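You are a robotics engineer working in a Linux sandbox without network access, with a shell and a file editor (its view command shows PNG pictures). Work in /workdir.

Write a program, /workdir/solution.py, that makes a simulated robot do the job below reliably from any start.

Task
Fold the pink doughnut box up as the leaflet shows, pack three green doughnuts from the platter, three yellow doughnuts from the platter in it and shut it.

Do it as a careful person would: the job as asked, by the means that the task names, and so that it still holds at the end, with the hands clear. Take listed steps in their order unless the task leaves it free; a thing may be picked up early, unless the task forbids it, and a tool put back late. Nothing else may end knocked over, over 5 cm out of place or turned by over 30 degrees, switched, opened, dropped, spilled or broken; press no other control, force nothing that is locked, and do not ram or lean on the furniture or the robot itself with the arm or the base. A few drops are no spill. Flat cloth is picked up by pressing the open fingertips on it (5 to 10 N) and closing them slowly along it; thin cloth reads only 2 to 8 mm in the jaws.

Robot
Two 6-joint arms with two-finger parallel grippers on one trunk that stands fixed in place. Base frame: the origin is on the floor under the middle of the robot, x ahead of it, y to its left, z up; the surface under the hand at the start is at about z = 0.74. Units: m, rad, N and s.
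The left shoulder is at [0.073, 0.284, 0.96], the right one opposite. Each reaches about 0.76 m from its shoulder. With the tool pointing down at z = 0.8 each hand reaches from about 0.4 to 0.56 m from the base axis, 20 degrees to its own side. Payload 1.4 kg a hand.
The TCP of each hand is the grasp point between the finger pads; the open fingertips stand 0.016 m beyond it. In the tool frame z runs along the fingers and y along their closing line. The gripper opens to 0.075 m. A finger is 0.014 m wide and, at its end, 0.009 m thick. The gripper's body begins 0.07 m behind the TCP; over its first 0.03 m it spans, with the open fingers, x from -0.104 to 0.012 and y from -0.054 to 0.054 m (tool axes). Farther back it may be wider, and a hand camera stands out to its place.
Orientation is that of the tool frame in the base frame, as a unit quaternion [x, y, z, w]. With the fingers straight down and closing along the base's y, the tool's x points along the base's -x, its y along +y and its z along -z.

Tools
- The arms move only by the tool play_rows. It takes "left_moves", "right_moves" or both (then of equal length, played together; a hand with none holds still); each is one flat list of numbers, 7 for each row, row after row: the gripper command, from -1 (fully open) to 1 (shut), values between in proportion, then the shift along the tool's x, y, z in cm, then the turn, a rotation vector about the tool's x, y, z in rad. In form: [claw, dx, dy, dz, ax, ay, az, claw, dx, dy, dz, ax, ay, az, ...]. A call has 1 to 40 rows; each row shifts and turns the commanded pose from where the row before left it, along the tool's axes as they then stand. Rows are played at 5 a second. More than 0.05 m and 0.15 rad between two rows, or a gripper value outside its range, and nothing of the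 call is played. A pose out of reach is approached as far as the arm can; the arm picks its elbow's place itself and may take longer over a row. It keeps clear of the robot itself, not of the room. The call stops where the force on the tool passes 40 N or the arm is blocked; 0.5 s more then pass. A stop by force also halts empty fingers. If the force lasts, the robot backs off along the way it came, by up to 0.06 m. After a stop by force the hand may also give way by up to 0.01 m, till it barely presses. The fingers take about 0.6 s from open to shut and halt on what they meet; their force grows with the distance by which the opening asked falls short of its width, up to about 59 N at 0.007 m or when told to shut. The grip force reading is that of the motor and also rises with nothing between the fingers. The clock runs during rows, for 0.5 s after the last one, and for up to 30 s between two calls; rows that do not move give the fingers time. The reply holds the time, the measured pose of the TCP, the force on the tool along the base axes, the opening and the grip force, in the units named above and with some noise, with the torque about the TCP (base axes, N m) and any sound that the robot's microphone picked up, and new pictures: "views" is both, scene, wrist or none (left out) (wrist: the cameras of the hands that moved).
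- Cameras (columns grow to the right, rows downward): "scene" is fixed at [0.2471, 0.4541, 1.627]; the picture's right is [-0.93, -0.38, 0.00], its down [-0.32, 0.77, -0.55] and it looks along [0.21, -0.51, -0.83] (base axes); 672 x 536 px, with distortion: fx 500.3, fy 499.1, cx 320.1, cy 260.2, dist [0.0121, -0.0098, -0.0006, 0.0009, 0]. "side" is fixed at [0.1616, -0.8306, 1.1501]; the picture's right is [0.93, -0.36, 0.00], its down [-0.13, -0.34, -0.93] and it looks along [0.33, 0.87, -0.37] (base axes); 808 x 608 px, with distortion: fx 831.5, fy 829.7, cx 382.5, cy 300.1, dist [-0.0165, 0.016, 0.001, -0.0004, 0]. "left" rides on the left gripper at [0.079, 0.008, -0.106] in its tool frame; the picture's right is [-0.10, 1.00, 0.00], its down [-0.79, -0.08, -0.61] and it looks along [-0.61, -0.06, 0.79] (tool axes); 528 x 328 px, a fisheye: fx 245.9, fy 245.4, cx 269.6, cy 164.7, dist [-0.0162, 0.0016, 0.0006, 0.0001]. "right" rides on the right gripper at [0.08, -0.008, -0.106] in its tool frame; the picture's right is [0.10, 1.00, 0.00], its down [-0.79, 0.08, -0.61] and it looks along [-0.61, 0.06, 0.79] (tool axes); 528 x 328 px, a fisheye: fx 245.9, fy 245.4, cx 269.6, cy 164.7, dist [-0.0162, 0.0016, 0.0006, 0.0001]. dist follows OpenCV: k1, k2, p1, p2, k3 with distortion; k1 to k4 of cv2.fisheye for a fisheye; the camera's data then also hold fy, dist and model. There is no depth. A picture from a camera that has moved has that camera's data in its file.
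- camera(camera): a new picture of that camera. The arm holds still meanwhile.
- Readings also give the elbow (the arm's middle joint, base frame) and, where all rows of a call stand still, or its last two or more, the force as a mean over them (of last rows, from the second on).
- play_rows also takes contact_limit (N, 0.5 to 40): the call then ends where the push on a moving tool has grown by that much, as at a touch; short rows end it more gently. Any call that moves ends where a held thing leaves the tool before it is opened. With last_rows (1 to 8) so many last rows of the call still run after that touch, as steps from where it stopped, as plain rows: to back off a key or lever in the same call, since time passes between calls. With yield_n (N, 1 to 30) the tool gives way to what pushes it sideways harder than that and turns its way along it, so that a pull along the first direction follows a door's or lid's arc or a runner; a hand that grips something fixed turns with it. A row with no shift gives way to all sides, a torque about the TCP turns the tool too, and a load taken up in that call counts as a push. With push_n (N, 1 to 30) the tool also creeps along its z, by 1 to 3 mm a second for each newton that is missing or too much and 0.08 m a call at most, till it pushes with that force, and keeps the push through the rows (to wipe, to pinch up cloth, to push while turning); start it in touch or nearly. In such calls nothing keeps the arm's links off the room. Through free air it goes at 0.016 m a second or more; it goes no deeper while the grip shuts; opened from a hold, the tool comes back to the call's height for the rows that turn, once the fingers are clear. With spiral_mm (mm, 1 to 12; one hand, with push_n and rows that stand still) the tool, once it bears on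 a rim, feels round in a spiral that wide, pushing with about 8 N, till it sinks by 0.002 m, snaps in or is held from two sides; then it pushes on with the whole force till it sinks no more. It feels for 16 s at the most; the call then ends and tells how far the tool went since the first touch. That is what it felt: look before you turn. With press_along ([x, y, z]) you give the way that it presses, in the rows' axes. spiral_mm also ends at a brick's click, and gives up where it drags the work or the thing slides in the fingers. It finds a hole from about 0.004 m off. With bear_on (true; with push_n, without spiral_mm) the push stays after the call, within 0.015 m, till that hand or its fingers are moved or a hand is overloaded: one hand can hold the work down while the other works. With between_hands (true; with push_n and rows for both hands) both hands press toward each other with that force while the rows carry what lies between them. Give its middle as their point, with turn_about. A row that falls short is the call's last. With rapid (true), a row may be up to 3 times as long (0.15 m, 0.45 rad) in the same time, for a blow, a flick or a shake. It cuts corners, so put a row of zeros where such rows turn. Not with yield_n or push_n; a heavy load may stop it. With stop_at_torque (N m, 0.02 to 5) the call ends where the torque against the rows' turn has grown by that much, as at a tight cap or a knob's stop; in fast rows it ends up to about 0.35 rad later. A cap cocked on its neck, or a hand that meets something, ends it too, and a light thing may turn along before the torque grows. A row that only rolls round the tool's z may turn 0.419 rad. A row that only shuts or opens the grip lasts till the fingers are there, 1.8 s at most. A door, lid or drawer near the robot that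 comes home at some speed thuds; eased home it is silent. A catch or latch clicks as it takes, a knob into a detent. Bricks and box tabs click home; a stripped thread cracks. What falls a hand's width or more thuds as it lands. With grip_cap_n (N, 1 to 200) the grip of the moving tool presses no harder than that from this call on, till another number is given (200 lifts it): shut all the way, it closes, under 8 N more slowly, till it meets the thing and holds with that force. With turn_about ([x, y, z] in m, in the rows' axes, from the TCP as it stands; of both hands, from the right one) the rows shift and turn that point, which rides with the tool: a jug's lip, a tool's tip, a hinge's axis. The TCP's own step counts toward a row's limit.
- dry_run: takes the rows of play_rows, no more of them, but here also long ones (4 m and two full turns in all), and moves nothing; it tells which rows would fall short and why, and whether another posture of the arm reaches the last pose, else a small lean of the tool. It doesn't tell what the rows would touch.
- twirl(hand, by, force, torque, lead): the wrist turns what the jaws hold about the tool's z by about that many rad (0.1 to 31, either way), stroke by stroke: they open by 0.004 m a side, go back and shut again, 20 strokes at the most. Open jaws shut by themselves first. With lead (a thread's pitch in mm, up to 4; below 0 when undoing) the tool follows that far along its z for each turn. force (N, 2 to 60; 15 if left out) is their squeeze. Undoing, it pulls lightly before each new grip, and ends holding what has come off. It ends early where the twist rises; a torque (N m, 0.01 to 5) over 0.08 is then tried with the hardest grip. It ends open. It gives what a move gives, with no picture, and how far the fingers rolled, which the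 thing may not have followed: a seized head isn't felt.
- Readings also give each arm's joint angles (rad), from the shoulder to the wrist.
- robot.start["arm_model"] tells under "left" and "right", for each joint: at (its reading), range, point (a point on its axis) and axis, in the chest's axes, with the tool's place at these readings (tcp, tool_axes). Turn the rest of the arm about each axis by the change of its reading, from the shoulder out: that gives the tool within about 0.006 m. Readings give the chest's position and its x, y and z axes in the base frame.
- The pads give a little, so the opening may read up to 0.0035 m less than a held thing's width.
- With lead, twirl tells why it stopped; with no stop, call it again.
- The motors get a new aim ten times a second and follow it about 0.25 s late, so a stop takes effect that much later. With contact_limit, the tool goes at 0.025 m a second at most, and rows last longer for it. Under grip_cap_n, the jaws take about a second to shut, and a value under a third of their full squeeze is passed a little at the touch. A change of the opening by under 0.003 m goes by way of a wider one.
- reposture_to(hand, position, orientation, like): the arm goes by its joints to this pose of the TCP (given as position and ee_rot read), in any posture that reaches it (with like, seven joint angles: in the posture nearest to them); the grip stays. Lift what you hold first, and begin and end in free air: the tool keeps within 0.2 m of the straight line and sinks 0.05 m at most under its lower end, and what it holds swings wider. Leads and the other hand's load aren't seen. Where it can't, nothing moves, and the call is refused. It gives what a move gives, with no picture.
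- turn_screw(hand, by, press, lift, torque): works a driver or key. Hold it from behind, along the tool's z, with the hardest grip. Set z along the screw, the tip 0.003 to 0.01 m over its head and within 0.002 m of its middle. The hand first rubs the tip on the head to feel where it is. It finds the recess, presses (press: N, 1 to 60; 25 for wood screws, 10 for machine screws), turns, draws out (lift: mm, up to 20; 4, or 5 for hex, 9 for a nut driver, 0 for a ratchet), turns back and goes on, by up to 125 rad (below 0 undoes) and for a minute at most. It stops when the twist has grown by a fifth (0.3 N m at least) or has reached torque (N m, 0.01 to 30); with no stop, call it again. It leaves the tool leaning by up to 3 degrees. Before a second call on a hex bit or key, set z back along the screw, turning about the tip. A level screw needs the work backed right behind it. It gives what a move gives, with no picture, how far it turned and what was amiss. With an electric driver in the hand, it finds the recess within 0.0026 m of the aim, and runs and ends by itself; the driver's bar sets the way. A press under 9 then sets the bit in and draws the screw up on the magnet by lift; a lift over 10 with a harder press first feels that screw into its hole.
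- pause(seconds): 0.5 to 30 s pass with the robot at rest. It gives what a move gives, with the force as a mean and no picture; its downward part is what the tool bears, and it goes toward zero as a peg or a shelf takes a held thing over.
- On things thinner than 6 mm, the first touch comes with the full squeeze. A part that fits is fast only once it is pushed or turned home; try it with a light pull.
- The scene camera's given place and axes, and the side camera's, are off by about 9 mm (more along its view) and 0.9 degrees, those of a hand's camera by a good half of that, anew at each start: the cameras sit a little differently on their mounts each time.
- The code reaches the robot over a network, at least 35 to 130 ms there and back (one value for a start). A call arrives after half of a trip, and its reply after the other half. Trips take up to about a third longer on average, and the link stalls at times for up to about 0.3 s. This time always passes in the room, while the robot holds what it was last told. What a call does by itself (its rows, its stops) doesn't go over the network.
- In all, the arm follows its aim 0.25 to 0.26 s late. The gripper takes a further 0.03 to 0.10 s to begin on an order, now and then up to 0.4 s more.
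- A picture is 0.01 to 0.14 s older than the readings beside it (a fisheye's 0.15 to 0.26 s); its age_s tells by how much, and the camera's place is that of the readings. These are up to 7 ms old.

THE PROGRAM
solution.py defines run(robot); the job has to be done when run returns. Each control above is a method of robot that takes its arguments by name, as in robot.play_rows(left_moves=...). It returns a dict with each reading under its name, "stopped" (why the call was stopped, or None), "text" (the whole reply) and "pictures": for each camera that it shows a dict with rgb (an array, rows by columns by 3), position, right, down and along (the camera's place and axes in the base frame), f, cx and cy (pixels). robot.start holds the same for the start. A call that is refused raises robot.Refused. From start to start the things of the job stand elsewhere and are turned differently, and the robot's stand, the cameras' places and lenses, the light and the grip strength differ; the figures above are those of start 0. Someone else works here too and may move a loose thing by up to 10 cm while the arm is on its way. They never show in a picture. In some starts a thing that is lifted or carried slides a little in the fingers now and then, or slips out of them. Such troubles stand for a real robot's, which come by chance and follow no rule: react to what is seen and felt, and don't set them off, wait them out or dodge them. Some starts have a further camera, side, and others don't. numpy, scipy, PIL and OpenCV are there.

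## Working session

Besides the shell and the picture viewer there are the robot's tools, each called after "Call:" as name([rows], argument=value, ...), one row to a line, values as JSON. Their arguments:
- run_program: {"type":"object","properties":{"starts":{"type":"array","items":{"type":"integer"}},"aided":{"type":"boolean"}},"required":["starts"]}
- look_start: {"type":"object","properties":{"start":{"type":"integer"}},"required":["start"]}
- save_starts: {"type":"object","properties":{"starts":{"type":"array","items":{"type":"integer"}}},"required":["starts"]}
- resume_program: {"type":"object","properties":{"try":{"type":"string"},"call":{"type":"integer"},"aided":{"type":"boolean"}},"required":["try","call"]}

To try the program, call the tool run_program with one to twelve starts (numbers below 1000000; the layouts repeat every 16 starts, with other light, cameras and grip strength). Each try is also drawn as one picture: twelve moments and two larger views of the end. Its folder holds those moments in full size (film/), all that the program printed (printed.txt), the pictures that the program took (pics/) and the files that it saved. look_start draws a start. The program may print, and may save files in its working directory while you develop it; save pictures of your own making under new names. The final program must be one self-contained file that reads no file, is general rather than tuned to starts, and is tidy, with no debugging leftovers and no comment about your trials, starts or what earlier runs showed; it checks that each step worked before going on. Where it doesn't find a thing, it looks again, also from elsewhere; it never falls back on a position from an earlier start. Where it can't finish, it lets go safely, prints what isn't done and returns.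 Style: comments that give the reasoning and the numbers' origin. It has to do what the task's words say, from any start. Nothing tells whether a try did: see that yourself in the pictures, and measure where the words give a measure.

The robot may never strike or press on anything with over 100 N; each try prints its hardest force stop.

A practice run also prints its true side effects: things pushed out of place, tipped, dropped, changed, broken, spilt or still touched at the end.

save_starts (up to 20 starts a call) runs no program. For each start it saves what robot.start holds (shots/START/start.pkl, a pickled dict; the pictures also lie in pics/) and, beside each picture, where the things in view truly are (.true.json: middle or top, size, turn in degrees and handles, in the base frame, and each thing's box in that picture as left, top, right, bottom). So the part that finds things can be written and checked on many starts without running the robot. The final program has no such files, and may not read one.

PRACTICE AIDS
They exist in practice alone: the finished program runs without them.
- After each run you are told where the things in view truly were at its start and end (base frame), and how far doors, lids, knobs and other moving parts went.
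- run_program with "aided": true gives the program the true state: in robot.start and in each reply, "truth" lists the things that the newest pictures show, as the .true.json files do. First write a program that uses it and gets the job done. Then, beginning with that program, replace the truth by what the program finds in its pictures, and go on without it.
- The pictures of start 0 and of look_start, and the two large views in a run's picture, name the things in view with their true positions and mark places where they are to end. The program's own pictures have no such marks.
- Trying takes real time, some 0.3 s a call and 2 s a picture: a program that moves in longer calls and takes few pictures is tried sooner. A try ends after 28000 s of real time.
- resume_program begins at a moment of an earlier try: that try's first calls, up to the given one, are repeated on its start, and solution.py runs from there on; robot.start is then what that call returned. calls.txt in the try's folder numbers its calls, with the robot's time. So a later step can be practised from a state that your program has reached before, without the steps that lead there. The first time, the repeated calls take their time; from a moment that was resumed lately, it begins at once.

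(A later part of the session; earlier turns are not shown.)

```bash
cd /workdir && cat src/d_arm.py src/e_room.py src/f_rig.py
```

```text
# ----------------------------------------------------------------------------- the arms

JOINTS = [0, 1, 3, 4, 5, 6]  # the third reading is a dummy
# N m per rad of lag, and the lag (rad) that dry friction leaves, both measured by pressing on the table.
STIFFNESS = np.array([80.0, 80, 80, 10, 10, 10])
FRICTION = np.array([0.004, 0.013, 0.011, 0.008, 0.007, 0.006])
OPEN = 0.075
# What calibration may find, as typical value and spread: 6 zero offsets of the joints (rad),
# their give under load (rad per N m), and shift and turn of the camera on its mount.
TYPICAL = np.r_[np.zeros(6), 0, 0.0015, 0.0005, 0.005, 0.005, 0, np.zeros(6)]
SPREAD = np.r_[[0.04] * 6, 1e-5, 0.0006, 0.0006, 0.003, 0.003, 1e-5, [0.004] * 3, [0.006] * 3]


def hand_points(width):
    """Points of the fingers and the camera in the tool's frame, as measured on pictures of the other hand.
    A finger's outer flank flares by 22 degrees; its edge on the camera's side is straight, the other runs out in a fin."""
    points = [(x, y, -0.09) for x in (0.06, 0.1) for y in (-0.025, 0.025)]
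    for s in np.arange(0, 0.072, 0.004):
        thick, fin = np.clip(0.002 + 0.4 * s, 0.009, 0.026), -np.interp(s, (0, 0.046, 0.071), (0.007, 0.04, 0.1))
        section = ((0.007, 0), (0.007, thick), (-0.007, thick), (fin, 0.009), (fin, 0), (fin / 2, 0))
        points += [(x, side * (width / 2 + y), 0.016 - s) for x, y in section for side in (-1, 1)]
    return np.array(points)


class Step:
    """A pose for the tool, with the opening to ask for and a force (N) to exert at a point, in the world's axes."""

    def __init__(self, T, width=None, force=(0, 0, 0), point=None):
        self.T, self.width = T, width
        force = np.asarray(force, float)
        lever = np.zeros(3) if point is None else point - T[:3, 3]
        self.wrench = np.r_[force, np.cross(lever, force)]

    def moved(self, M):
        step = Step(M @ self.T, self.width)
        step.wrench = (self.wrench.reshape(2, 3) @ M[:3, :3].T).ravel()
        return step


class Arm:
    def __init__(self, hand, start):
        self.hand = hand
        model, chest = start["arm_model"][hand], np.array(start["chest position"])
        self.zero, self.range = np.array(model["at"])[JOINTS], np.array(model["range"])[JOINTS]
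        self.points, self.axes = np.array(model["point"])[JOINTS] + chest, unit(np.array(model["axis"])[JOINTS])
        U, _, V = np.linalg.svd(np.array(model["tool_axes"]).T)
        self.home = pose(np.array(model["tcp"]) + chest, U @ V)
        self.mount = inv(self.home) @ View(start["pictures"][hand]).T
        self.fitted = TYPICAL.copy()
        self.asked, self.adrift = OPEN, False
        self.read(start)
        self.restart()

    def read(self, reply):
        self.q = np.array(reply[self.hand + "_joint angles"])[JOINTS]
        self.width, self.squeeze = reply[self.hand + "_grip_width"], reply[self.hand + "_grasp_force"]

    def restart(self):
        """After a stop the robot commands the pose that the arm has."""
        self.aim, self.command = self.q.copy(), self.q.copy()
        self.lead, self.wrench = np.zeros(6), np.zeros(6)

    def chain(self, q):
        """Tool pose, and a point and the axis of each joint, as the motors reckon them."""
        T, points, axes = np.eye(4), np.empty((6, 3)), np.empty((6, 3))
        for i in range(6):
            points[i], axes[i] = T[:3, :3] @ self.points[i] + T[:3, 3], T[:3, :3] @ self.axes[i]
            T = T @ turn_about(self.points[i], self.axes[i], q[i] - self.zero[i])
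        return T @ self.home, points, axes

    def torques(self, q, wrench):
        T, points, axes = self.chain(q)
        return np.cross(axes, T[:3, 3] - points) @ wrench[:3] + axes @ wrench[3:]

    def weight(self, q):
        """Gravity's torque on the joints, from rough masses of the links (kg)."""
        T, P, A = self.chain(q)
        centres = np.array([(P[1] + P[2]) / 2, (P[2] + P[3]) / 2, (P[3] + P[4]) / 2, P[5], P[5] + 0.05 * T[:3, 2]])
        masses = np.triu(np.ones((6, 5)), -1) * [1.2, 1.0, 0.45, 0.4, 0.7]
        moments = masses @ centres - masses.sum(1)[:, None] * P
        return -9.81 * (moments[:, 1] * A[:, 0] - moments[:, 0] * A[:, 1])

    def error(self, q, wrench=np.zeros(6), fitted=None):
        """What the joints' true angles differ by from their readings."""
        fitted = self.fitted if fitted is None else fitted
        return fitted[:6] + fitted[6:12] * (self.weight(q) - self.torques(q, wrench))

    def pose(self, q=None):
        """Where the tool truly is now, or would be at the readings q."""
        q = self.q if q is None else q
        return self.chain(q + self.error(q, self.wrench))[0]

    def camera(self, q):
        return self.pose(q) @ self.mount @ nudge(self.fitted[12:])

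    def solve(self, T, q=None, wrench=np.zeros(6)):
        """Readings at which the tool truly has the pose T, and the miss (m) left by the joints' limits."""
        q = self.guess(T) if q is None else q
        low, high = self.range[:, 0] + 0.02, self.range[:, 1] - 0.02
        for i in range(25):
            if i < 3 or i % 4 == 0:
                error = self.error(q, wrench)
            now, points, axes = self.chain(q + error)
            miss = np.r_[T[:3, 3] - now[:3, 3], 0.2 * rotvec(T[:3, :3] @ now[:3, :3].T)]
            if np.linalg.norm(miss) < 5e-5:
                break
            J = np.r_[np.cross(axes, now[:3, 3] - points).T, 0.2 * axes.T]
            change = np.linalg.solve(J.T @ J + 1e-4 * np.eye(6), J.T @ miss)
            J[:, ((q <= low) & (change < 0)) | ((q >= high) & (change > 0))] = 0
            change = np.linalg.solve(J.T @ J + 1e-4 * np.eye(6), J.T @ miss)
            q = np.clip(q + change * min(1, 0.4 / (np.abs(change).max() + 1e-9)), low, high)
        return q, np.linalg.norm(miss)

    def margin(self, steps):
        """The least room (rad) that the joints have left along the steps; below 0 if a pose is out of reach."""
        q, least = None, 0.25
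        for step in steps:
            q, miss = self.solve(step.T, q, step.wrench)
            command = q + self.torques(q, step.wrench) / STIFFNESS
            room = min((command - self.range[:, 0]).min(), (self.range[:, 1] - command).min())
            least = min(least, room if miss < 0.0005 else -miss)
        return least

    def choose(self, options, plan):
        """The option whose steps, plan(option), suit the arm best (the first of equals), and its margin."""
        margins = [self.margin(plan(option)) for option in options]
        return options[int(np.argmax(margins))], max(margins)

    def guess(self, T):
        """An elbow-up posture that faces the pose, to start the solver from."""
        heading = np.arctan2(*(T[:3, 3] - 0.15 * T[:3, 2] - self.points[0])[1::-1])
        q = np.array([-heading, 0.7, 1.2, 1.1, np.pi / 2, 0.0])
        level = self.chain(q)[0]
        q[5] = np.clip(np.arctan2(level[:3, 1] @ T[:3, 0], level[:3, 0] @ T[:3, 0]) * (self.axes[5] @ self.home[:3, 2]),
                       *self.range[5])
        return q

    def row(self, q, wrench):
        """The row that leads the joints to q. They are springs with friction, so the command runs ahead."""
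        self.lead = np.clip(self.lead + 3 * (q - self.aim), -FRICTION, FRICTION)
        command = q + self.lead + self.torques(q, wrench) / STIFFNESS
        command = np.clip(command, self.range[:, 0] + 0.004, self.range[:, 1] - 0.004)
        rows, before = [], self.chain(self.command)[0]
        after = self.chain(command)[0]
        change = inv(before) @ after
        count = int(max(np.linalg.norm(change[:3, 3]) / 0.049, np.linalg.norm(rotvec(change[:3, :3])) / 0.148)) + 1
        for k in range(count):
            change = inv(blend(before, after, k / count)) @ blend(before, after, (k + 1) / count)
            rows.append([1 - 2 * self.asked / OPEN, *(100 * change[:3, 3]), *rotvec(change[:3, :3])])
        self.aim, self.command, self.wrench = q, command, wrench
        return rows

    def rows_to(self, q):
        """Rows for a move through free air, straight in the joints, so that none meets its limit."""
        begin, A, B = self.aim, self.chain(self.aim)[0], self.chain(q)[0]
        count = int(max(np.linalg.norm(A[:3, 3] - B[:3, 3]) / 0.035, np.linalg.norm(rotvec(A[:3, :3].T @ B[:3, :3])) / 0.12,
                        np.abs(q - begin).max() / 0.14)) + 1
        return [r for k in range(count) for r in self.row(begin + (q - begin) * (k + 1) / count, np.zeros(6))]

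    def rows_along(self, steps, pace):
        """Rows through the steps in straight lines, `pace` metres a row."""
        rows, A = [], self.pose(self.aim)
        for step in steps:
            before = self.wrench
            count = int(max(np.linalg.norm(step.T[:3, 3] - A[:3, 3]) / pace, np.linalg.norm(step.wrench - before) / 5,
                            np.linalg.norm(rotvec(A[:3, :3].T @ step.T[:3, :3])) / 0.12)) + 1
            # The opening changes in one go, since a change under 3 mm would loosen the jaws on the way.
            if step.width is not None:
                self.asked = float(np.clip(step.width, 0, OPEN))
            for k in range(1, count + 1):
                wrench = before + (step.wrench - before) * k / count
                rows += self.row(self.solve(blend(A, step.T, k / count), self.aim, wrench)[0], wrench)
            A = step.T
        return rows

    def holds_card(self):
        """Shut on the card, the jaws read 2 to 3 mm; shut on nothing, 0.1."""
        return 0.0008 < self.width < 0.007

    def tips(self):
        return apply(self.pose(), (0, 0, 0.015))


# ----------------------------------------------------------------------------- the table

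class Room:
    """The free part of the table: from its edge at x = front to the leaflet at x = back, left of the platter."""

    def __init__(self, views, box):
        cell = 0.004
        xs, ys = np.arange(0.1, 0.85, cell), np.arange(0.08, 0.62, cell)
        ground = np.stack([*np.meshgrid(xs, ys, indexing="ij"), np.full((len(xs), len(ys)), box.z)], -1)
        seen, dark, marked = np.zeros((3, len(xs), len(ys)))
        for view in views:
            clear = np.zeros(view.light.shape, np.uint8)
            cv2.circle(clear, tuple(view.centre.astype(int).tolist()), int(view.focal[0]), 1, -1)
            hand = view.project(hand_points(view.width + 0.01)[4:], view.arm.mount)
            hand = np.r_[hand, hand + (0, len(clear)), hand - (0, 12)]
            cv2.fillConvexPoly(clear, cv2.convexHull(hand.astype(np.int32)), 0)
            uv = view.project(ground)
            valid = view.sample(cv2.erode(clear, np.ones((9, 9), np.uint8)).astype(float), uv) > 0.99
            # Print and rims are sharp; shadows and the table's grain are not.
            contrast = np.abs(view.light / (cv2.GaussianBlur(view.light, (0, 0), 3) + 1) - 1)
            seen += valid
            dark += valid & (view.sample(view.light, uv) < 1.35 * view.dark)
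            marked += valid * view.sample(cv2.blur(np.float32(contrast > 0.08), (5, 5)), uv)
        bare = box.clearance(ground) > 0.012
        off = (dark > 0.6 * seen) & (xs[:, None] < box.place[0])
        off = cv2.erode(off.astype(np.uint8), np.ones((3, 3), np.uint8)) > 0
        taken = (cv2.blur(marked * bare / np.maximum(seen, 1), (3, 9)) > 0.06) & (xs[:, None] > box.place[0] + 0.1)
        fronts = [xs[column].max() + 1.5 * cell for column in off.T if column.any()]
        backs = [xs[column].min() for column in taken.T if column.any()]
        if len(fronts) < 20:
            raise Failed("the table's edge was not found")
        self.front = float(np.percentile(fronts, 80))
        self.back = float(np.percentile(backs + [xs[-1]] * (len(ys) - len(backs)), 8))
        self.rim = None

    def add_platter(self, doughnuts):
        """The platter, 0.25 by 0.17 m, lies evenly round its two rows of three."""
        places = np.array([d.place for d in doughnuts])
        centre = places.mean(0)
        along = np.linalg.svd(places - centre)[2][0]
        outline = [(x, s * 0.082) for x in np.arange(-0.12, 0.121, 0.005) for s in (-1, 1)]
        outline += [(s * 0.122, y) for y in np.arange(-0.08, 0.081, 0.005) for s in (-1, 1)]
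        self.rim = centre - 0.005 * UP + np.array(outline) @ np.array([along, np.cross(UP, along)])

    @property
    def platter_y(self):
        return self.rim[:, 1].max()


# ----------------------------------------------------------------------------- the robot as a whole

class Rig:
    """Both arms with their cameras, and what is known of the box, the doughnuts and the table."""

    def __init__(self, robot):
        self.robot, self.reply = robot, robot.start
        self.left, self.right = Arm("left", robot.start), Arm("right", robot.start)
        self.box = self.room = None
        self.locked = set()  # creases that other panels hold fast
        self.doughnuts, self.clicks = [], 0

    # ---- moving

    def take(self, reply):
        self.reply = reply
        self.left.read(reply)
        self.right.read(reply)
        self.clicks += sum(line.count("click") for line in reply["text"].splitlines() if line.startswith("heard"))

    def send(self, rows, rest=0, picture=False, **options):
        """Play rows (per arm), then stand still for `rest` rows. True if all of them were played."""
        count = max(len(r) for r in rows.values()) + max(rest, 2 * picture)
        for arm, own in rows.items():
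            own += [[1 - 2 * arm.asked / OPEN] + [0] * 6] * (count - len(own))
        for first in range(0, count, 40):
            moves = {arm.hand + "_moves": [float(x) for row in own[first:first + 40] for x in row] for arm, own in rows.items()}
            self.take(self.robot.play_rows(**moves, views="wrist" if picture and first + 40 >= count else "none", **options))
            if self.reply["stopped"] or "as far as the arm can" in self.reply["text"]:
                for arm in rows:
                    arm.restart()
                    arm.adrift = True
                return False
        return True

    def resync(self, arm):
        """Rows are relative, and a stop leaves the command known only roughly: in free air, name it outright."""
        if arm.adrift:
            T = arm.chain(arm.command)[0]
            try:
                self.take(self.robot.reposture_to(hand=arm.hand, position=T[:3, 3].tolist(), like=np.insert(arm.q, 2, 0).tolist(),
                                                  orientation=Rotation.from_matrix(T[:3, :3]).as_quat().tolist()))
            except self.robot.Refused:
                return
            arm.aim, arm.lead, arm.adrift = arm.q.copy(), np.zeros(6), False

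    def move(self, arm, steps, pace=0.012, **options):
        return self.send({arm: arm.rows_along(steps, pace)}, **options)

    def goto(self, arm, step, **options):
        """Through free air to the step's pose, over whatever of the box is in the way."""
        self.resync(arm)
        arm.asked = step.width
        A, B = arm.pose(arm.aim), step.T
        way = [arm.solve(B)[0]]
        if self.box is not None and gap(A, pose((*B[:2, 3], A[2, 3]), B[:3, :3])) > 0.045:
            edges = self.box.edge_points()
            passed = np.linalg.norm(edges[:, None, :2] - np.linspace(A[:2, 3], B[:2, 3], 12), axis=-1).min(1) < 0.11
            top = max(self.box.z + 0.11, edges[passed, 2].max(initial=0) + 0.05)
            way = [arm.solve(pose((*T[:2, 3], top), T[:3, :3]), q)[0] for T, q in ((A, arm.aim), (B, way[0])) if T[2, 3] < top - 0.01] + way
        return self.send({arm: [row for q in way for row in arm.rows_to(q)]}, **options)

    def park(self, arm):
        """Out of the other arm's way, and clear of the box and the platter."""
        spot = (0.27, 0.47, 0.97) if arm is self.left else (0.27, -0.34, 0.94)
        if np.linalg.norm(arm.tips() - spot) > 0.04:
            self.goto(arm, Step(placed(spot, hand_down(0)), OPEN))

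    def approach(self, arm, step):
        """Go to a stroke's first step and look from there."""
        before = self.box
        if not self.goto(arm, step, picture=True) or not self.look(arm) or gap(before.T, self.box.T) > 0.025:
            raise Again

    def withdraw(self, arm, steps, finished=True, **options):
        """Play a stroke's way out; from its nearest step, if the stroke was not finished."""
        first = 0 if finished else int(np.argmin([gap(arm.pose(), step.T) for step in steps]))
        if not self.move(arm, steps[first:], pace=0.02, picture=True, **options):
            self.let_go(arm)

    def let_go(self, arm):
        """Loosen the jaws, draw the fingers back and lift them."""
        T = arm.pose()
        back = T @ pose((0, 0, -0.03))
        self.move(arm, [Step(T, min(OPEN, arm.width + 0.015))], rest=3, grip_cap_n=200)
        self.move(arm, [Step(back), Step(pose(0.06 * UP) @ back)])

    # ---- looking

    def view(self, arm):
        """A hand camera's picture, with the camera where calibration puts it."""
        if arm.hand not in (self.reply.get("pictures") or {}):
            self.reply = dict(self.reply, **self.robot.camera(camera=arm.hand))
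        view = View(self.reply["pictures"][arm.hand])
        view.T, view.arm, view.q, view.width = arm.camera(arm.q), arm, arm.q.copy(), arm.width
        return view

    def lookout(self, arm, spot, turn=0.0, height=0.14):
        """A step that puts the hand over the spot, or as near to that as the arm reaches with ease.
        The camera then sees clear of the fingers from 0.08 m before the spot to as far beyond it, and widely to both sides."""
        base = arm.points[0, :2]
        heading = np.degrees(np.arctan2(*(spot[:2] - base)[::-1]))
        p = base + unit(spot[:2] - base) * np.clip(np.linalg.norm(spot[:2] - base), 0.27, 0.48)
        return Step(placed((*p, max(spot[2], self.box.z) + height), hand_down(heading + turn)), OPEN)

    def look(self, arm, ranges=(), drift=0.015):
        """Find the box anew, and measure the creases in `ranges` (name: bounds of its angle).
        True if that worked from where the hand is, False if it had to look from elsewhere."""
        ranges = dict(ranges)
        loose = {name: 8 if "ear" in name else 4 for name, a in self.box.angle.items() if abs(a) > 3 and name not in self.locked}
        panel = next(iter(ranges), "bottom")
        spot = apply(self.box.frames()[panel], PANELS[panel].outline.mean(0))
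        for other in (None, (0, 0.12), (70, 0.14), (-70, 0.14), (0, 0.21)):
            if other:
                self.goto(arm, self.lookout(arm, spot, *other), picture=True)
            box, share, doubt = follow(self.view(arm), self.box, loose, ranges, drift)
            if share > 0.5 and all(doubt[name] < 3 for name in ranges):
                self.box = box
                return not other
        raise Failed("the box could not be made out")

    def see_doughnuts(self, view, height=MIDDLE):
        """Bring the list of doughnuts up to date: one that should show in this picture but doesn't has gone."""
        found, eye = find_doughnuts(view, self.box.z + height), view.T[:3, 3]
        turns = np.arange(0, 360, 30)
        for known in self.doughnuts:
            ring = known.place + 0.02 * np.c_[cos(turns), sin(turns), 0 * turns] + 0.008 * UP
            shows = (view.sample(view.light, view.project(ring)) > view.dark).all()
            shows &= (first_hit(self.box.frames(), eye, unit(ring - eye)) > np.linalg.norm(ring - eye, axis=1)).all()
            shows &= np.linalg.norm((known.place - eye)[:2]) < eye[2] - known.place[2]
            if not shows and all(np.linalg.norm(d.place - known.place) > 0.04 for d in found):
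                found.append(known)
        self.doughnuts = found

    # ---- calibration

    def calibrate(self):
        """Find the blank and use it as a target: its outline tells where a hand camera truly is.
        Returns the pictures taken, or None if they disagree, as when the blank was moved meanwhile."""
        left, right = self.left, self.right
        self.box, self.sightings = None, []
        self.send({left: left.rows_to(left.solve(placed((0.27, 0.3, 0.94), hand_down(0)))[0]),
                   right: right.rows_to(right.solve(placed((0.27, -0.34, 0.94), hand_down(0)))[0])})
        for y in (0.2, 0.35, 0.05):
            self.goto(left, Step(placed((0.27, y, 0.95), hand_down(0)), OPEN), picture=True)
            view = self.view(left)
            place, match = search_box(view, Box((0.4, 0.2, 0)), np.radians(np.arange(-180, 180, 4)))
            if match > 0.4:
                self.box = Box(place)
                if self.sight(view):
                    break
        else:
            return None
        # Heading of the camera, distance and height of the fingertips from the spot looked at, lean and its heading.
        for arm, plan in ((left, ((60, 0.10, 0.15, 20, 120), (100, 0.12, 0.10, 0, 0), (10, 0.05, 0.08, 30, 0),
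                                  (-50, 0.10, 0.14, 25, -120), (-85, 0.14, 0.10, 0, 0), (-20, -0.03, 0.12, 10, 30))),
                          (right, ((70, 0.27, 0.17, 5, 40), (110, 0.20, 0.10, 30, 130), (50, 0.20, 0.12, 30, 10),
                                   (90, 0.16, 0.08, 10, 50)))):
            for heading, distance, height, lean, towards in plan:
                spot = apply(self.box.T, (0, 0.06 if arm is left else 0, height))
                p = spot - distance * np.array([cos(heading), sin(heading), 0])
                offset = p[:2] - arm.points[0, :2]
                p[:2] = arm.points[0, :2] + unit(offset) * np.clip(np.linalg.norm(offset), 0.24, 0.46)
                p[0] = np.clip(p[0], 0.27, self.box.place[0] + 0.06)
                self.goto(arm, Step(placed(p, hand_down(heading, lean, towards)), OPEN), picture=True)
                self.sight(self.view(arm))
            self.park(arm)
        views = [sighting[0] for sighting, misfit in zip(self.sightings, self.misfits) if misfit < 3]
        if sum(v.arm is left for v in views) < 5 or sum(v.arm is right for v in views) < 3:
            return None
        for view in views:
            view.T = view.arm.camera(view.q)
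        return views

    def sight(self, view):
        """Add a picture of the flat blank to the calibration and fit that anew."""
        T, doubt, share = locate_camera(view, self.box)
        if share < 0.6:
            trial = self.box.copy(search_box(view, self.box, self.box.place[2] + np.radians(np.arange(-48, 49, 4)))[0])
            T, doubt, share = locate_camera(view, trial)
            T = self.box.T @ inv(trial.T) @ T
        if share < 0.6:
            return False
        arm = view.arm
        tips = np.array([(0.0059, side * (view.width / 2 + 0.0016), 0.0149) for side in (-1, 1)])  # their visible ends
        seen = view.fingertips(view.project(tips, arm.mount))
        # The arm model itself is good to about a millimetre and 0.2 degrees.
        weight = np.linalg.cholesky(np.linalg.inv(doubt + np.diag([0.0007] * 3 + [0.003] * 3) ** 2)).T
        self.sightings.append((view, inv(self.box.T) @ T, weight, arm.weight(view.q), tips, seen))
        arms = (self.left, self.right)

        def misfit(x):
            fitted = {a: TYPICAL + SPREAD * x[4 + 18 * k:22 + 18 * k] for k, a in enumerate(arms)}
            blank, out = on_table(*x[:3], TABLE + 0.003 * x[3]), [x[3:]]
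            for v, measured, w, load, ends, pixels in self.sightings:
                f = fitted[v.arm]
                mount = v.arm.mount @ nudge(f[12:])
                off = inv(blank @ measured) @ v.arm.chain(v.q + f[:6] + f[6:12] * load)[0] @ mount
                out += [w @ np.r_[off[:3, 3], rotvec(off[:3, :3])], np.nan_to_num(v.project(ends, mount) - pixels).ravel() / 0.7]
            return np.concatenate(out)

        x = np.r_[self.box.place, (self.box.z - TABLE) / 0.003, np.concatenate([(a.fitted - TYPICAL) / SPREAD for a in arms])]
        for softness in (100, 10, 3, 2):
            r, J = jacobian(misfit, x)
            w = 1 / (1 + (r / softness) ** 2)
            x = x - np.linalg.solve(J.T @ (J * w[:, None]), J.T @ (w * r))
        self.box.place, self.box.z = x[:3], TABLE + 0.003 * x[3]
        for k, a in enumerate(arms):
            a.fitted = TYPICAL + SPREAD * x[4 + 18 * k:22 + 18 * k]
        self.misfits = np.sqrt((misfit(x)[37:].reshape(-1, 10)[:, :6] ** 2).mean(1))
        return True
```

```bash
cd /workdir && cat src/c_view.py
```

```text
# ----------------------------------------------------------------------------- pictures

class View:
    """One picture with its lens and the camera's pose T (columns: right, down, along, place)."""

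    def __init__(self, picture):
        self.rgb = np.asarray(picture["rgb"])
        self.T = pose(picture["position"], np.array([picture[k] for k in ("right", "down", "along")]).T)
        self.focal = np.array([picture["f"], picture.get("fy", picture["f"])])
        self.centre = np.array([picture["cx"], picture["cy"]])
        self.dist = np.array(picture.get("dist", [0] * 5), float)
        self.fisheye = picture.get("model") == "fisheye"
        smooth = cv2.GaussianBlur(self.rgb.astype(np.float32), (0, 0), 0.7)
        self.light = smooth.mean(2)
        # Red against green tells the card from the grey table whatever the brightness.
        self.pink = (smooth[..., 0] - smooth[..., 1]) / (smooth[..., 0] + smooth[..., 1] + 30)
        self.smooth = smooth
        self.dark = 0.33 * np.percentile(self.light, 80)  # fingers, arms and floor are darker than this

    def project(self, P, T=None):
        T = self.T if T is None else T
        x, y, z = np.moveaxis((P - T[:3, 3]) @ T[:3, :3], -1, 0)
        k = self.dist
        if self.fisheye:
            r = np.hypot(x, y) + 1e-12
            t = np.arctan2(r, z)
            scale = t * np.polyval([*k[3::-1], 1], t * t) / r
            u, v = x * scale, y * scale
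        else:
            a, b = x / np.maximum(z, 1e-3), y / np.maximum(z, 1e-3)
            r2 = np.minimum(a * a + b * b, 1.5)
            scale = 1 + r2 * (k[0] + r2 * (k[1] + r2 * k[4]))
            u = a * scale + 2 * k[2] * a * b + k[3] * (r2 + 2 * a * a)
            v = b * scale + k[2] * (r2 + 2 * b * b) + 2 * k[3] * a * b
        return np.stack([u, v], -1) * self.focal + self.centre

    def rays(self, uv, T=None):
        T = self.T if T is None else T
        p = (np.asarray(uv, float) - self.centre) / self.focal
        r = np.linalg.norm(p, axis=-1, keepdims=True) + 1e-12
        if self.fisheye:
            t = r
            for _ in range(3):
                t = r / np.polyval([*self.dist[3::-1], 1], t * t)
            d = np.concatenate([p / r * np.sin(t), np.cos(t)], -1)
        else:
            d = np.concatenate([p / (1 + r * r * (self.dist[0] + r * r * self.dist[1])), np.ones_like(r)], -1)
        return unit(d) @ T[:3, :3].T

    @staticmethod
    def sample(image, uv, outside=0.0):
        return map_coordinates(image, [uv[..., 1], uv[..., 0]], order=1, cval=outside)

    def fingertips(self, expected):
        """Pixel of each dark finger's end near where it is expected, or NaN where the ground is too dark."""
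        found = np.full((2, 2), np.nan)
        grey = self.rgb.astype(np.float32).mean(2)
        for i, (u, v) in enumerate(expected.astype(int) - 18):
            patch = cv2.resize(grey[v:v + 48, u:u + 36], None, fx=4, fy=4, interpolation=cv2.INTER_CUBIC)
            dark, bright = np.percentile(patch, [3, 60])
            if bright - dark < 35:
                continue
            _, labels, stats, _ = cv2.connectedComponentsWithStats((patch < (dark + bright) / 2).astype(np.uint8))
            rows, cols = np.nonzero(labels == 1 + stats[1:, cv2.CC_STAT_AREA].argmax())
            if rows.min() > 2:
                found[i] = u + (cols[rows < rows.min() + 4].mean() + 0.5) / 4 - 0.5, v + rows.min() / 4 - 0.5
        return found


def card_mask(view):
    """+1 where the picture shows pink card, -1 where it shows something else, 0 where it is too dark to tell."""
    r, g, b = np.moveaxis(view.smooth, -1, 0)
    lit = view.light > view.dark
    grey = np.median(view.pink[lit & (view.pink < np.percentile(view.pink[lit], 50))])
    # Icing and dough are reddish too, but lack blue.
    card = (view.pink > grey + 0.07) & (b > 0.72 * g)
    return np.where(lit, np.where(card, 1.0, -1.0), 0.0).astype(np.float32)


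def search_box(view, box, yaws):
    """Place of the box as it is folded, by sliding its silhouette over the picture as thrown on the table,
    and how well that matches (0..1)."""
    cell, half = 0.005, 100
    xs, ys = np.arange(-0.3, 1.15, cell), np.arange(-0.65, 1.1, cell)
    ground = np.stack([*np.meshgrid(xs, ys, indexing="ij"), np.full((len(xs), len(ys)), box.z)], -1)
    seen = view.sample(card_mask(view), view.project(ground)).astype(np.float32)
    eye, trial, best = view.T[:3, 3], box.copy(), (-1.0, None)
    for yaw in yaws:
        trial.place[2] = yaw
        shape, frames = np.zeros((2 * half + 1,) * 2, np.uint8), trial.frames()
        for name, p in PANELS.items():
            rays = apply(frames[name], p.outline) - eye
            thrown = eye + rays * (eye[2] - box.z) / np.maximum(-rays[:, 2:], 0.02)
            cv2.fillPoly(shape, [np.round((thrown[:, :2] - box.place[:2])[:, ::-1] / cell + half).astype(int)], 1)
        rim = cv2.dilate(shape, np.ones((9, 9), np.uint8)) - shape
        score = cv2.matchTemplate(seen, shape / np.float32(2 * shape.sum()) - rim / np.float32(2 * rim.sum()), cv2.TM_CCORR)
        i, j = np.unravel_index(score.argmax(), score.shape)
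        if score[i, j] > best[0]:
            best = (float(score[i, j]), np.array([xs[i + half], ys[j + half], yaw]))
    return best[1], best[0]


class Outline:
    """The stretches of the box's edges where a camera should see the pink end, and where it does.
    It ends against the background, and on both sides of a cut edge, which shows the pale inside of the card."""

    def __init__(self, view, T, box, reach):
        frames, eye = box.frames(), T[:3, 3]
        names = np.concatenate([[name] * len(p.points) for name, p in PANELS.items()])
        local, cut = np.concatenate([p.points for p in PANELS.values()]), np.concatenate(list(CUT.values()))
        world = box.edge_points()
        outward = np.concatenate([p.point_normals @ frames[name][:3, :3].T for name, p in PANELS.items()])
        upward = np.concatenate([np.tile(frames[name][:3, 2], (len(p.points), 1)) for name, p in PANELS.items()])
        face = np.sign(((eye - world) * upward).sum(1))[:, None]  # the one that is turned to the camera
        rim = face * upward * 0.4 * CARD
        near, far = view.project(world + rim, T), view.project(world - rim, T)
        tangent = unit(view.project(world + rim + 0.001 * np.cross(upward, outward), T) - near)
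        normal = np.c_[tangent[:, 1], -tangent[:, 0]]
        facing = ((eye - world) * outward).sum(1) > 0
        away = view.project(world + rim + 0.001 * outward - facing[:, None] * rim, T) - near
        normal *= np.sign((away * normal).sum(1))[:, None]
        probe = world - rim + 0.001 * outward - eye
        pale = cut & facing & (((far - near) * normal).sum(1) > 2)
        pale &= first_hit(frames, eye, unit(probe)) > np.linalg.norm(probe, axis=1) - 0.001

        def card(uv):
            return np.isfinite(first_hit(frames, eye, view.rays(uv, T)))

        # The foot of a panel seen edge-on would be mistaken for its top.
        distinct = cut | (np.linalg.norm(near[:, None] - near[pale], axis=-1).min(1, initial=99) > reach + 7)
        keep = np.r_[distinct & card(near - 4 * normal) & (pale | ~card(near + 4 * normal)), pale & card(far + 4 * normal)]
        uv, normal, tangent = np.r_[near, far], np.r_[normal, -normal], np.r_[tangent, tangent]
        keep &= (uv > 4).all(1) & (uv < np.array(view.rgb.shape[1::-1]) - 5).all(1)
        uv, normal, tangent = uv[keep], normal[keep], tangent[keep]
        local, names = np.r_[local + face * UP * 0.4 * CARD, local - face * UP * 0.4 * CARD][keep], np.r_[names, names][keep]

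        steps = np.arange(-reach - 3, reach + 3.01, 0.5)
        lines = uv[:, None] + normal[:, None] * steps[None, :, None] + np.multiply.outer([-2, 0, 2], tangent)[:, :, None]
        pink, light = view.sample(view.pink, lines, np.nan).mean(0), view.sample(view.light, lines).mean(0)
        drop = np.nan_to_num(pink[:, :-6] - pink[:, 6:])
        drop[np.minimum(light[:, :-6], light[:, 6:]) < view.dark] = 0
        k, i = np.clip(drop.argmax(1), 1, drop.shape[1] - 2), np.arange(len(uv))
        a, b, c = drop[i, k - 1], drop[i, k], drop[i, k + 1]
        offset = steps[k + 3] + 0.5 * np.clip(0.5 * (a - c) / np.minimum(a - 2 * b + c, -1e-6), -1, 1)
        found = (b > 0.035) & (light[i, np.minimum(k + 9, len(steps) - 1)] > view.dark)
        self.expected = int((light[:, len(steps) // 2 - 6:len(steps) // 2 + 7].min(1) > view.dark).sum())
        self.view, self.normal = view, normal[found]
        self.uv = (uv + normal * offset[:, None])[found]
        self.local, self.names = local[found], names[found]
        self.groups = {name: self.names == name for name in set(self.names)}

    def misfit(self, T, frames):
        """Pixels by which each stretch of the model lies off the edge found."""
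        world = np.empty_like(self.local)
        for name, members in self.groups.items():
            world[members] = apply(frames[name], self.local[members])
        return ((self.view.project(world, T) - self.uv) * self.normal).sum(1)


def locate_camera(view, box):
    """Camera pose that lays the box's outline on the picture, its covariance, and the share of the outline met."""
    T, frames = view.T, box.frames()
    for reach in (30, 20, 12, 8, 5, 3, 3):
        outline = Outline(view, T, box, reach)
        if len(outline.uv) < 25:
            return T, None, 0.0
        for _ in range(3):
            r, J = jacobian(lambda x: outline.misfit(T @ nudge(x), frames), np.zeros(6))
            w = 1 / (1 + (r / (0.15 * reach)) ** 2)
            normal = J.T @ (J * w[:, None])
            T = T @ nudge(-np.linalg.solve(normal + np.diag([1e4] * 3 + [1e3] * 3) * reach / 3, J.T @ (w * r)))
    # Neighbouring edge points err together, hence a whole pixel of doubt for each.
    return T, np.linalg.inv(normal + 1e-3 * np.eye(6)), (np.abs(r) < 1).sum() / max(outline.expected, 1)


def track(view, box, free, drift, reaches):
    """Fit the box's place (doubt: `drift` metres) and the creases in `free` (name: doubt in degrees) to the picture.
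    Returns the new box, the share of its outline that was met, and the doubt left in each free angle."""
    # A calibrated hand camera is good to about a millimetre and 0.2 degrees.
    spread = np.r_[drift, drift, 5 * drift, [0.001] * 3, [0.003] * 3, list(free.values())]
    x = np.zeros(len(spread))

    def state(x):
        change = x * spread
        trial = box.copy(box.place + change[:3], {name: box.angle[name] + d for name, d in zip(free, change[9:])})
        return view.T @ nudge(change[3:9]), trial

    def misfit(x):
        T, trial = state(x)
        return outline.misfit(T, trial.frames())

    for reach in reaches:
        outline = Outline(view, *state(x), reach)
        if len(outline.uv) < 20:
            return box, 0.0, dict(free)
        for _ in range(2):
            r, J = jacobian(misfit, x, 1e-3)
            w = 1 / (1 + (r / (0.2 * reach)) ** 2) / (0.4 * reach) ** 2
            normal = J.T @ (J * w[:, None]) + np.eye(len(x))
            x = x - np.linalg.solve(normal, J.T @ (w * r) + x)
    doubt = np.sqrt(np.diag(np.linalg.inv(normal))) * spread
    share = (np.abs(misfit(x)) < 1.2).sum() / max(outline.expected, len(outline.uv), 40)
    return state(x)[1], share, dict(zip(free, doubt[9:]))


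def gauge(view, box, name, low, high):
    """The angle of one crease at which most of the outline is met; of equals, the one nearest to the expected."""
    def score(angle):
        trial = box.copy(angles={name: angle})
        outline = Outline(view, view.T, trial, 4)
        met = (np.abs(outline.misfit(view.T, trial.frames())) < 3).sum()
        return met - 0.4 * outline.expected - 0.02 * abs(angle - box.angle[name])

    return max(np.arange(low, high + 1, 2.5), key=score)


def follow(view, box, loose, ranges, drift):
    """Like track, for a box that may have been moved far. `ranges` gives the bounds of the angles that are unknown."""
    def fit(trial, reaches):
        # A wide search also meets wrong edges, so it may move the box but not bend it.
        trial = track(view, trial, {}, drift, reaches)[0]
        for name, bounds in ranges.items():
            trial = trial.copy(angles={name: gauge(view, trial, name, *bounds)})
        return track(view, trial, {**loose, **dict.fromkeys(ranges, 8)}, drift, (7, 5, 4, 3))

    found = max(fit(box, (6,)), fit(box, (20, 12, 7)), key=lambda found: found[1])
    if found[1] < 0.7:
        place, _ = search_box(view, box, box.place[2] + np.radians(np.arange(-48, 49, 4)))
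        other = fit(box.copy(place), (12, 7))
        if other[1] > found[1] + 0.08:
            found = other
    return found


# ----------------------------------------------------------------------------- doughnuts
# They are 56 mm across and 23 mm high with a 14 mm hole, so their middle lies about 15 mm over the table,
# on the platter as in the box. The icing is seen some 5 mm above that.

RING, TUBE, MIDDLE = 0.0165, 0.0115, 0.015


class Doughnut:
    def __init__(self, colour, place, match):
        self.colour, self.place, self.match = colour, place, match

    def clearance(self, P):
        d = P - self.place
        return np.hypot(np.hypot(d[..., 0], d[..., 1]) - RING, d[..., 2]) - TUBE


def find_doughnuts(view, z):
    """The rings of green or yellow icing that a hand camera looks down on, if their middles are at the height z."""
    cell, eye = 0.0015, view.T[:3, 3]
    reach = min(0.36, 1.5 * (eye[2] - z))  # farther out, the rings hide each other
    span = np.arange(-reach, reach, cell)
    ground = np.stack([*np.meshgrid(eye[0] + span, eye[1] + span, indexing="ij"), np.full((len(span),) * 2, z + 0.005)], -1)
    uv = view.project(ground).astype(np.float32)
    rgb = cv2.remap(view.smooth, uv[..., 0], uv[..., 1], cv2.INTER_LINEAR)
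    lit = rgb.mean(2) > 0.8 * view.dark
    # Shares of red, green and blue, with the grey of the table as white.
    shares = view.smooth[view.light > view.dark][::7]
    shares = shares / shares.sum(1, keepdims=True)
    rgb = rgb / np.median(shares[np.ptp(shares, axis=1) < np.percentile(np.ptp(shares, axis=1), 20) + 0.03], axis=0)
    r, g, b = np.moveaxis(rgb / (rgb.sum(2, keepdims=True) + 1e-6), -1, 0)
    radius = cell * np.hypot(*np.mgrid[-26:27, -26:27])
    ring, rim = (radius > 0.009) & (radius < 0.0265), (radius > 0.029) & (radius < 0.036)
    template = np.float32(ring / ring.sum() - 0.8 * rim / rim.sum())
    # A ring on blue or purple is a print on something else.
    printed = cv2.filter2D(np.float32((b > g + 0.1) & (b > r)), -1, np.float32(rim / rim.sum())) > 0.2
    found = []
    for colour, icing in (("green", (g - r > 0.045) & (g - b > 0.1)), ("yellow", (g - r < 0.03) & (g - b > 0.14))):
        score = cv2.filter2D(np.float32(icing & lit), -1, template) * ~printed
        while score.max() > 0.62:
            i, j = np.unravel_index(score.argmax(), score.shape)
            near = np.linalg.norm(ground - ground[i, j], axis=-1) < 0.04
            top = np.maximum(score - 0.9 * score[i, j], 0) * near
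            found.append(Doughnut(colour, np.r_[np.tensordot(top, ground, 2)[:2] / top.sum(), z], float(score[i, j])))
            score[near] = 0
    return found
```

```bash
cd /workdir && cat src/g_flap.py
```

```text
# ----------------------------------------------------------------------------- folding a flap that lies on the table
# A crease springs back fully from up to 14.5 degrees. Bent farther and held for some seconds, it keeps 0.645 of the
# rest, so a panel that is to stand by itself must be bent to about 150 degrees. Bending takes 0.28 N m on the short
# creases and 0.42 N m on the long ones, far more than the blank's weight holds down: each stroke presses on the table too.

YIELD = 14.5


def kept(top):
    return 0.645 * (top - YIELD)


class Crease:
    """A hinge as seen along its axis, at one spot: `out` points along the unfolded panel, `up` to where it folds."""

    def __init__(self, box, name, along=0.0, side=1):
        panel = PANELS[name]
        frame = box.frames()[panel.parent]
        self.angle, self.length, self.side = box.angle[name], panel.length, side
        self.origin = apply(frame, panel.hinge + along * panel.axis)
        self.out, self.up, self.axis = (frame[:3, :3] @ v for v in (panel.out, UP, panel.axis))

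    def point(self, out, up):
        return self.origin + out * self.out + up * self.up

    def turned(self, angle, along, off=0.0):
        """The point of the panel, folded by `angle`, that lies `along` from the hinge and `off` over its middle."""
        return self.point(along * cos(angle) - off * sin(angle), along * sin(angle) + off * cos(angle))

    def hand(self, roll):
        """Jaws across the hinge; a positive roll raises the outer finger. `side` tells which finger that is."""
        y = self.side * self.out
        return rot(np.radians(roll) * self.axis) @ np.array([np.cross(y, -self.up), y, -self.up]).T

    def by_inner(self, p, roll, width):
        return placed(p, self.hand(roll), (0, -self.side * width / 2, 0.015))

    def by_outer(self, p, roll, width, depth=0.0):
        return placed(p, self.hand(roll), (0, self.side * width / 2, 0.015 - depth))


def pitched(T, point, degrees):
    """The pose leaned about the jaws' closing line."""
    return turn_about(point, T[:3, 1], np.radians(degrees)) @ T


def pick(arm, options, plan):
    option, margin = arm.choose(options, plan)
    if margin < -0.005:
        raise Failed("a stroke is out of reach")
    return option


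def pinch_steps(c, pitch, press, error=np.zeros(3)):
    """The inner finger presses the card down behind the hinge, the outer one squeezes the cut edge,
    and the hand rolls about the inner tip, so that friction lifts the edge to 44 degrees."""
    start = max(0, c.angle)
    rise, run = c.length * sin(start), c.length * cos(start)
    inset = min(0.021, 0.069 - run) - error @ c.out

    def step(inset, roll, width, force, ask, at, push=0.0, lift=0.0):
        p = c.point(-inset, CARD / 2 + lift + max(0, 0.007 * sin(roll))) + error - (error @ c.out) * c.out
        # Leaning a little puts the pads' corners on the card, which hold best.
        T = pose(0.007 * sin(pitch) * UP) @ pitched(c.by_inner(p, roll, width), p, pitch)
        return Step(T, ask, -force * c.up - push * c.out, p + at * c.out)

    wide, width = min(OPEN, inset + run + 0.008), inset + run - 0.002
    down = [step(inset, -2.5, wide, force, wide, wide / 2, lift=lift) for force, lift in ((0, 0.06), (0, 0.008), (3, 0), (8, 0))]
    grab = [step(inset, -2.5, wide, force, wide, wide / 2) for force in (press / 2 + 4, press - 2, press)]
    grab.append(step(width - run, -2.5, width, press, 0, 0.4 * width))
    lift = []
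    for angle in np.arange(start + 4, 45, 4):
        width -= 0.0005
        height, span = c.length * sin(angle) - CARD, np.hypot(width, rise)
        inset = np.sqrt(span ** 2 - height ** 2) - c.length * cos(angle)
        roll = np.degrees(np.arcsin(height / span) - np.arctan2(rise, width))
        late = np.interp(angle, (24, 44), (0, 1))
        force, moment = press * (1 - 0.15 * late), 0.4 * min(1, (angle - start) / 15) * (1 - 0.4 * late)
        lift.append(step(inset, roll, width, force, 0, -0.004 - moment / force, 3 * cos(roll) ** 4 * (1 - late)))
    wide = min(OPEN, width + 0.02)
    away = [step(inset, roll, wide, 4, wide, 0), step(inset, 0.7 * roll, wide, 0, wide, 0, lift=0.02),
            step(inset + 0.02, 0, wide, 0, wide, 0, lift=0.075),
            step(0.14, 0, wide, 0, wide, 0, lift=0.075)]  # only a slanting view shows how high the edge stays
    return down, grab, lift, away


def pinch(rig, name, k):
    """Lift a flat flap's edge enough to get a finger under it. Friction barely does it, so each try differs a little."""
    arm = rig.left
    along, pitch, press = ((0, 9, 18), (0, 12, 18), (0.015, 9, 19), (-0.015, 12, 17), (0, 6, 19))[k % 5]

    def plan(side, **more):
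        return pinch_steps(Crease(rig.box, name, along, side), pitch, press, **more)

    side = pick(arm, (1, -1) if k % 4 < 2 else (-1, 1), lambda side: [plan(side)[0][-1], plan(side)[2][-1]])
    rig.approach(arm, plan(side)[0][0])
    down = plan(side)[0]
    done = rig.move(arm, down[:2], pace=0.02) and rig.move(arm, down[2:], pace=0.005)
    # Friction holds the tips where they landed, so go on from there.
    _, grab, lift, away = plan(side, error=(arm.tips() - apply(down[-1].T, (0, 0, 0.015))) * done)
    done = done and rig.move(arm, grab, pace=0.02, rest=2, grip_cap_n=11) and rig.move(arm, lift[:1], pace=0.02)
    done = done and rig.move(arm, lift[1:], pace=0.02, rest=8, grip_cap_n=18)
    if done:
        rig.withdraw(arm, away, grip_cap_n=200)
    else:
        rig.let_go(arm)
    rig.look(arm, {name: (0, 30)})


def fold_steps(c, top, via, drag, to, inside):
    """The jaws close on a flap whose edge is up, which raises it to 90 degrees, and the hand rolls on with it to `top`.
    The box rides along: by the motion `via` first, then by `drag` towards the robot, and in the end it is left at `to`.
    The table bears the hand's push `inside` the hinge."""
    roll = -3 if c.angle < 30 else 0
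    depth = min(0.018, c.length * sin(c.angle) - (0 if c.angle < 22 else 0.004))  # of the edge up the outer finger
    force = 0.28 / inside

    def step(angle, roll, width, ask, force=0.0, moment=0.28, off=(0, 0)):
        p = c.turned(angle, c.length, -CARD / 2) + off[0] * c.out + off[1] * c.up
        return Step(c.by_outer(p, roll, width, depth), ask, -force * c.up, c.point(-moment / max(force, 1), 0))

    def clamped(angle, force, moment):
        shift = pose((-drag * np.interp(angle, (96, top - 8), (0, 1)), 0, 0))
        return step(angle, angle - 90, CARD, 0, force, moment).moved(shift @ via)

    width = min(0.062, (CARD + depth * cos(c.angle - roll)) / sin(c.angle - roll))
    wide = min(OPEN, width + 0.016)
    close = [step(c.angle, roll, wide, wide, off=(0.008, 0.06)), step(c.angle, roll, wide, wide, off=(0.008, 0.004)),
             step(c.angle, roll, wide, wide, force * (c.angle < 22), 0, (0.008, 0))]
    for w in np.linspace(width, CARD, max(1, int((width - CARD) / 0.0033)) + 1):
        angle = roll + np.degrees(np.arctan2(depth, w) + np.arcsin(min(1, CARD / np.hypot(w, depth))))
        # Ask for just so much less as gives the squeeze that bends the crease (8400 N a metre).
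        close.append(step(angle, roll, w, max(0, w - min(0.007, 0.55 / np.hypot(w, depth) / 8400)), force))
    close[-1].width = 0
    # Past 138 degrees a side's ears meet the blank, which takes more.
    bend = [clamped(a, force, 0.28 + 0.005 * max(0, a - 138)) for a in np.linspace(90, top, 2 + int((top - 90) / 5))]
    rest = kept(top) + 2
    away = [clamped(a, force / 2, 0.1) for a in np.linspace(top, max(rest, 88), 2 + int((top - 88) / 6))[1:]]
    away += [s.moved(to) for s in (step(max(rest, 88), max(rest, 88) - 90, CARD, 0), step(rest, 0, 0.03, 0.03, off=(0.013, 0.002)),
                                   step(rest, 0, 0.03, 0.03, off=(0.013, 0.07)))]
    return close, bend, away


def fold(rig, name, top, via=None, to=None, along=0.0):
    arm = rig.left

    def plan(side, drag):
        box = rig.box
        c, there = Crease(box, name, along, side), box.motion(box.place if via is None else via)
        overhang = rig.room.front + 0.02 - (apply(there, c.origin)[0] - drag)
        return fold_steps(c, top, there, drag, box.motion(box.place if to is None else to), max(0.08, overhang))

    # Rolled towards the robot, the wrist only reaches close to it: there the box has to come along.
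    for drag in np.arange(0, 0.2, 0.01):
        side, margin = arm.choose((1, -1), lambda side: plan(side, drag)[0][2:3] + plan(side, drag)[1][::-3][::-1])
        if margin > 0.05:
            break
    else:
        raise Failed(f"the {name} is out of reach")
    rig.approach(arm, plan(side, drag)[0][0])
    close, bend, away = plan(side, drag)
    if rig.move(arm, close[1:3]) and rig.move(arm, close[3:], pace=0.02, rest=1) and arm.holds_card():
        rig.withdraw(arm, away, rig.move(arm, bend, pace=0.02, rest=40))
        # Pressed on the blank, a side's ears are bent back a little.
        ears = {ear: -15 for ear in HINGES if PANELS[ear].parent == name and abs(rig.box.angle[ear]) < 5}
        rig.box = rig.box.copy(to, {name: kept(top), **ears})
    else:
        rig.let_go(arm)
    rig.look(arm, {name: (0, 100)})


def slide(rig, shift):
    """Drag the flat blank under the open fingertips, which grip it better (0.6) than the table does (0.35)."""
    def plan(yaw):
        R, p = hand_down(rig.box.yaw + yaw), apply(rig.box.T, (0, 0.05, CARD))  # the blank's centre of weight
        press, pull = -6 * UP, 2.3 * unit(shift)
        way = ((0.07 * UP, 0 * UP), (0.008 * UP, 0 * UP), (0, press), (0, press + pull), (shift, press + pull), (shift, press),
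               (shift + 0.004 * UP, 0 * UP), (shift + 0.07 * UP, 0 * UP))
        return [Step(placed(p + d, R), 0.06, force, p + d) for d, force in way]

    yaw = pick(rig.left, (0, 90, -90), plan)
    rig.approach(rig.left, plan(yaw)[0])
    steps = plan(yaw)
    rig.withdraw(rig.left, steps[-2:], rig.move(rig.left, steps[1:-2]))
    rig.box.place[:2] += shift[:2]
    rig.look(rig.left)


def carry(rig, place, tolerance=0.015, by=None):
    """Pull the box to that place by a side that stands; this also sets that side upright."""
    arm, goal = rig.left, on_table(*place, rig.box.z)

    def plan(option):
        name, side = option
        c, there = Crease(rig.box, name, 0, side), rig.box.motion(place)
        leans = 0.04 * cos(c.angle)

        def step(ask, out=0.0, up=0.0):
            return Step(placed(c.point(out, c.length - 0.022 + up), c.hand(0)), ask)

        return ([step(0.04, leans, 0.06), step(0.04, leans), step(0, leans), step(0, leans / 2), step(0)],
                [step(0, up=0.002), step(0, up=0.002).moved(there), step(0).moved(there)],
                [s.moved(there) for s in (step(0.04, leans / 2), step(0.04, leans), step(0.04, leans, 0.06))])

    def attempt(_):
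        # Upright and nearer than 0.27 m, the hand would come too close to the robot's body.
        options = [(name, side) for name in ([by] if by else ["far side", "near side"]) for side in (1, -1)
                   if rig.box.angle[name] > 60 and min(part[0].T[0, 3] for part in plan((name, side))) > 0.27]
        if not options:
            return slide(rig, goal[:3, 3] - rig.box.T[:3, 3])
        option = pick(arm, options, lambda option: [part[-1] for part in plan(option)])
        rig.approach(arm, plan(option)[0][0])
        take, pull, away = plan(option)
        if rig.move(arm, take[1:], rest=1) and arm.holds_card() and rig.move(arm, pull):
            rig.withdraw(arm, away)
            rig.box = rig.box.copy(place)
            righted.append(option[0])
        else:
            rig.let_go(arm)
        rig.look(arm)

    righted = [None]
    until(lambda: gap(rig.box.T, goal) < tolerance * (1 + 0.5 * (len(righted) - 1)) and by in righted, attempt, 5,
          "the box could not be moved to where it is worked on")
```

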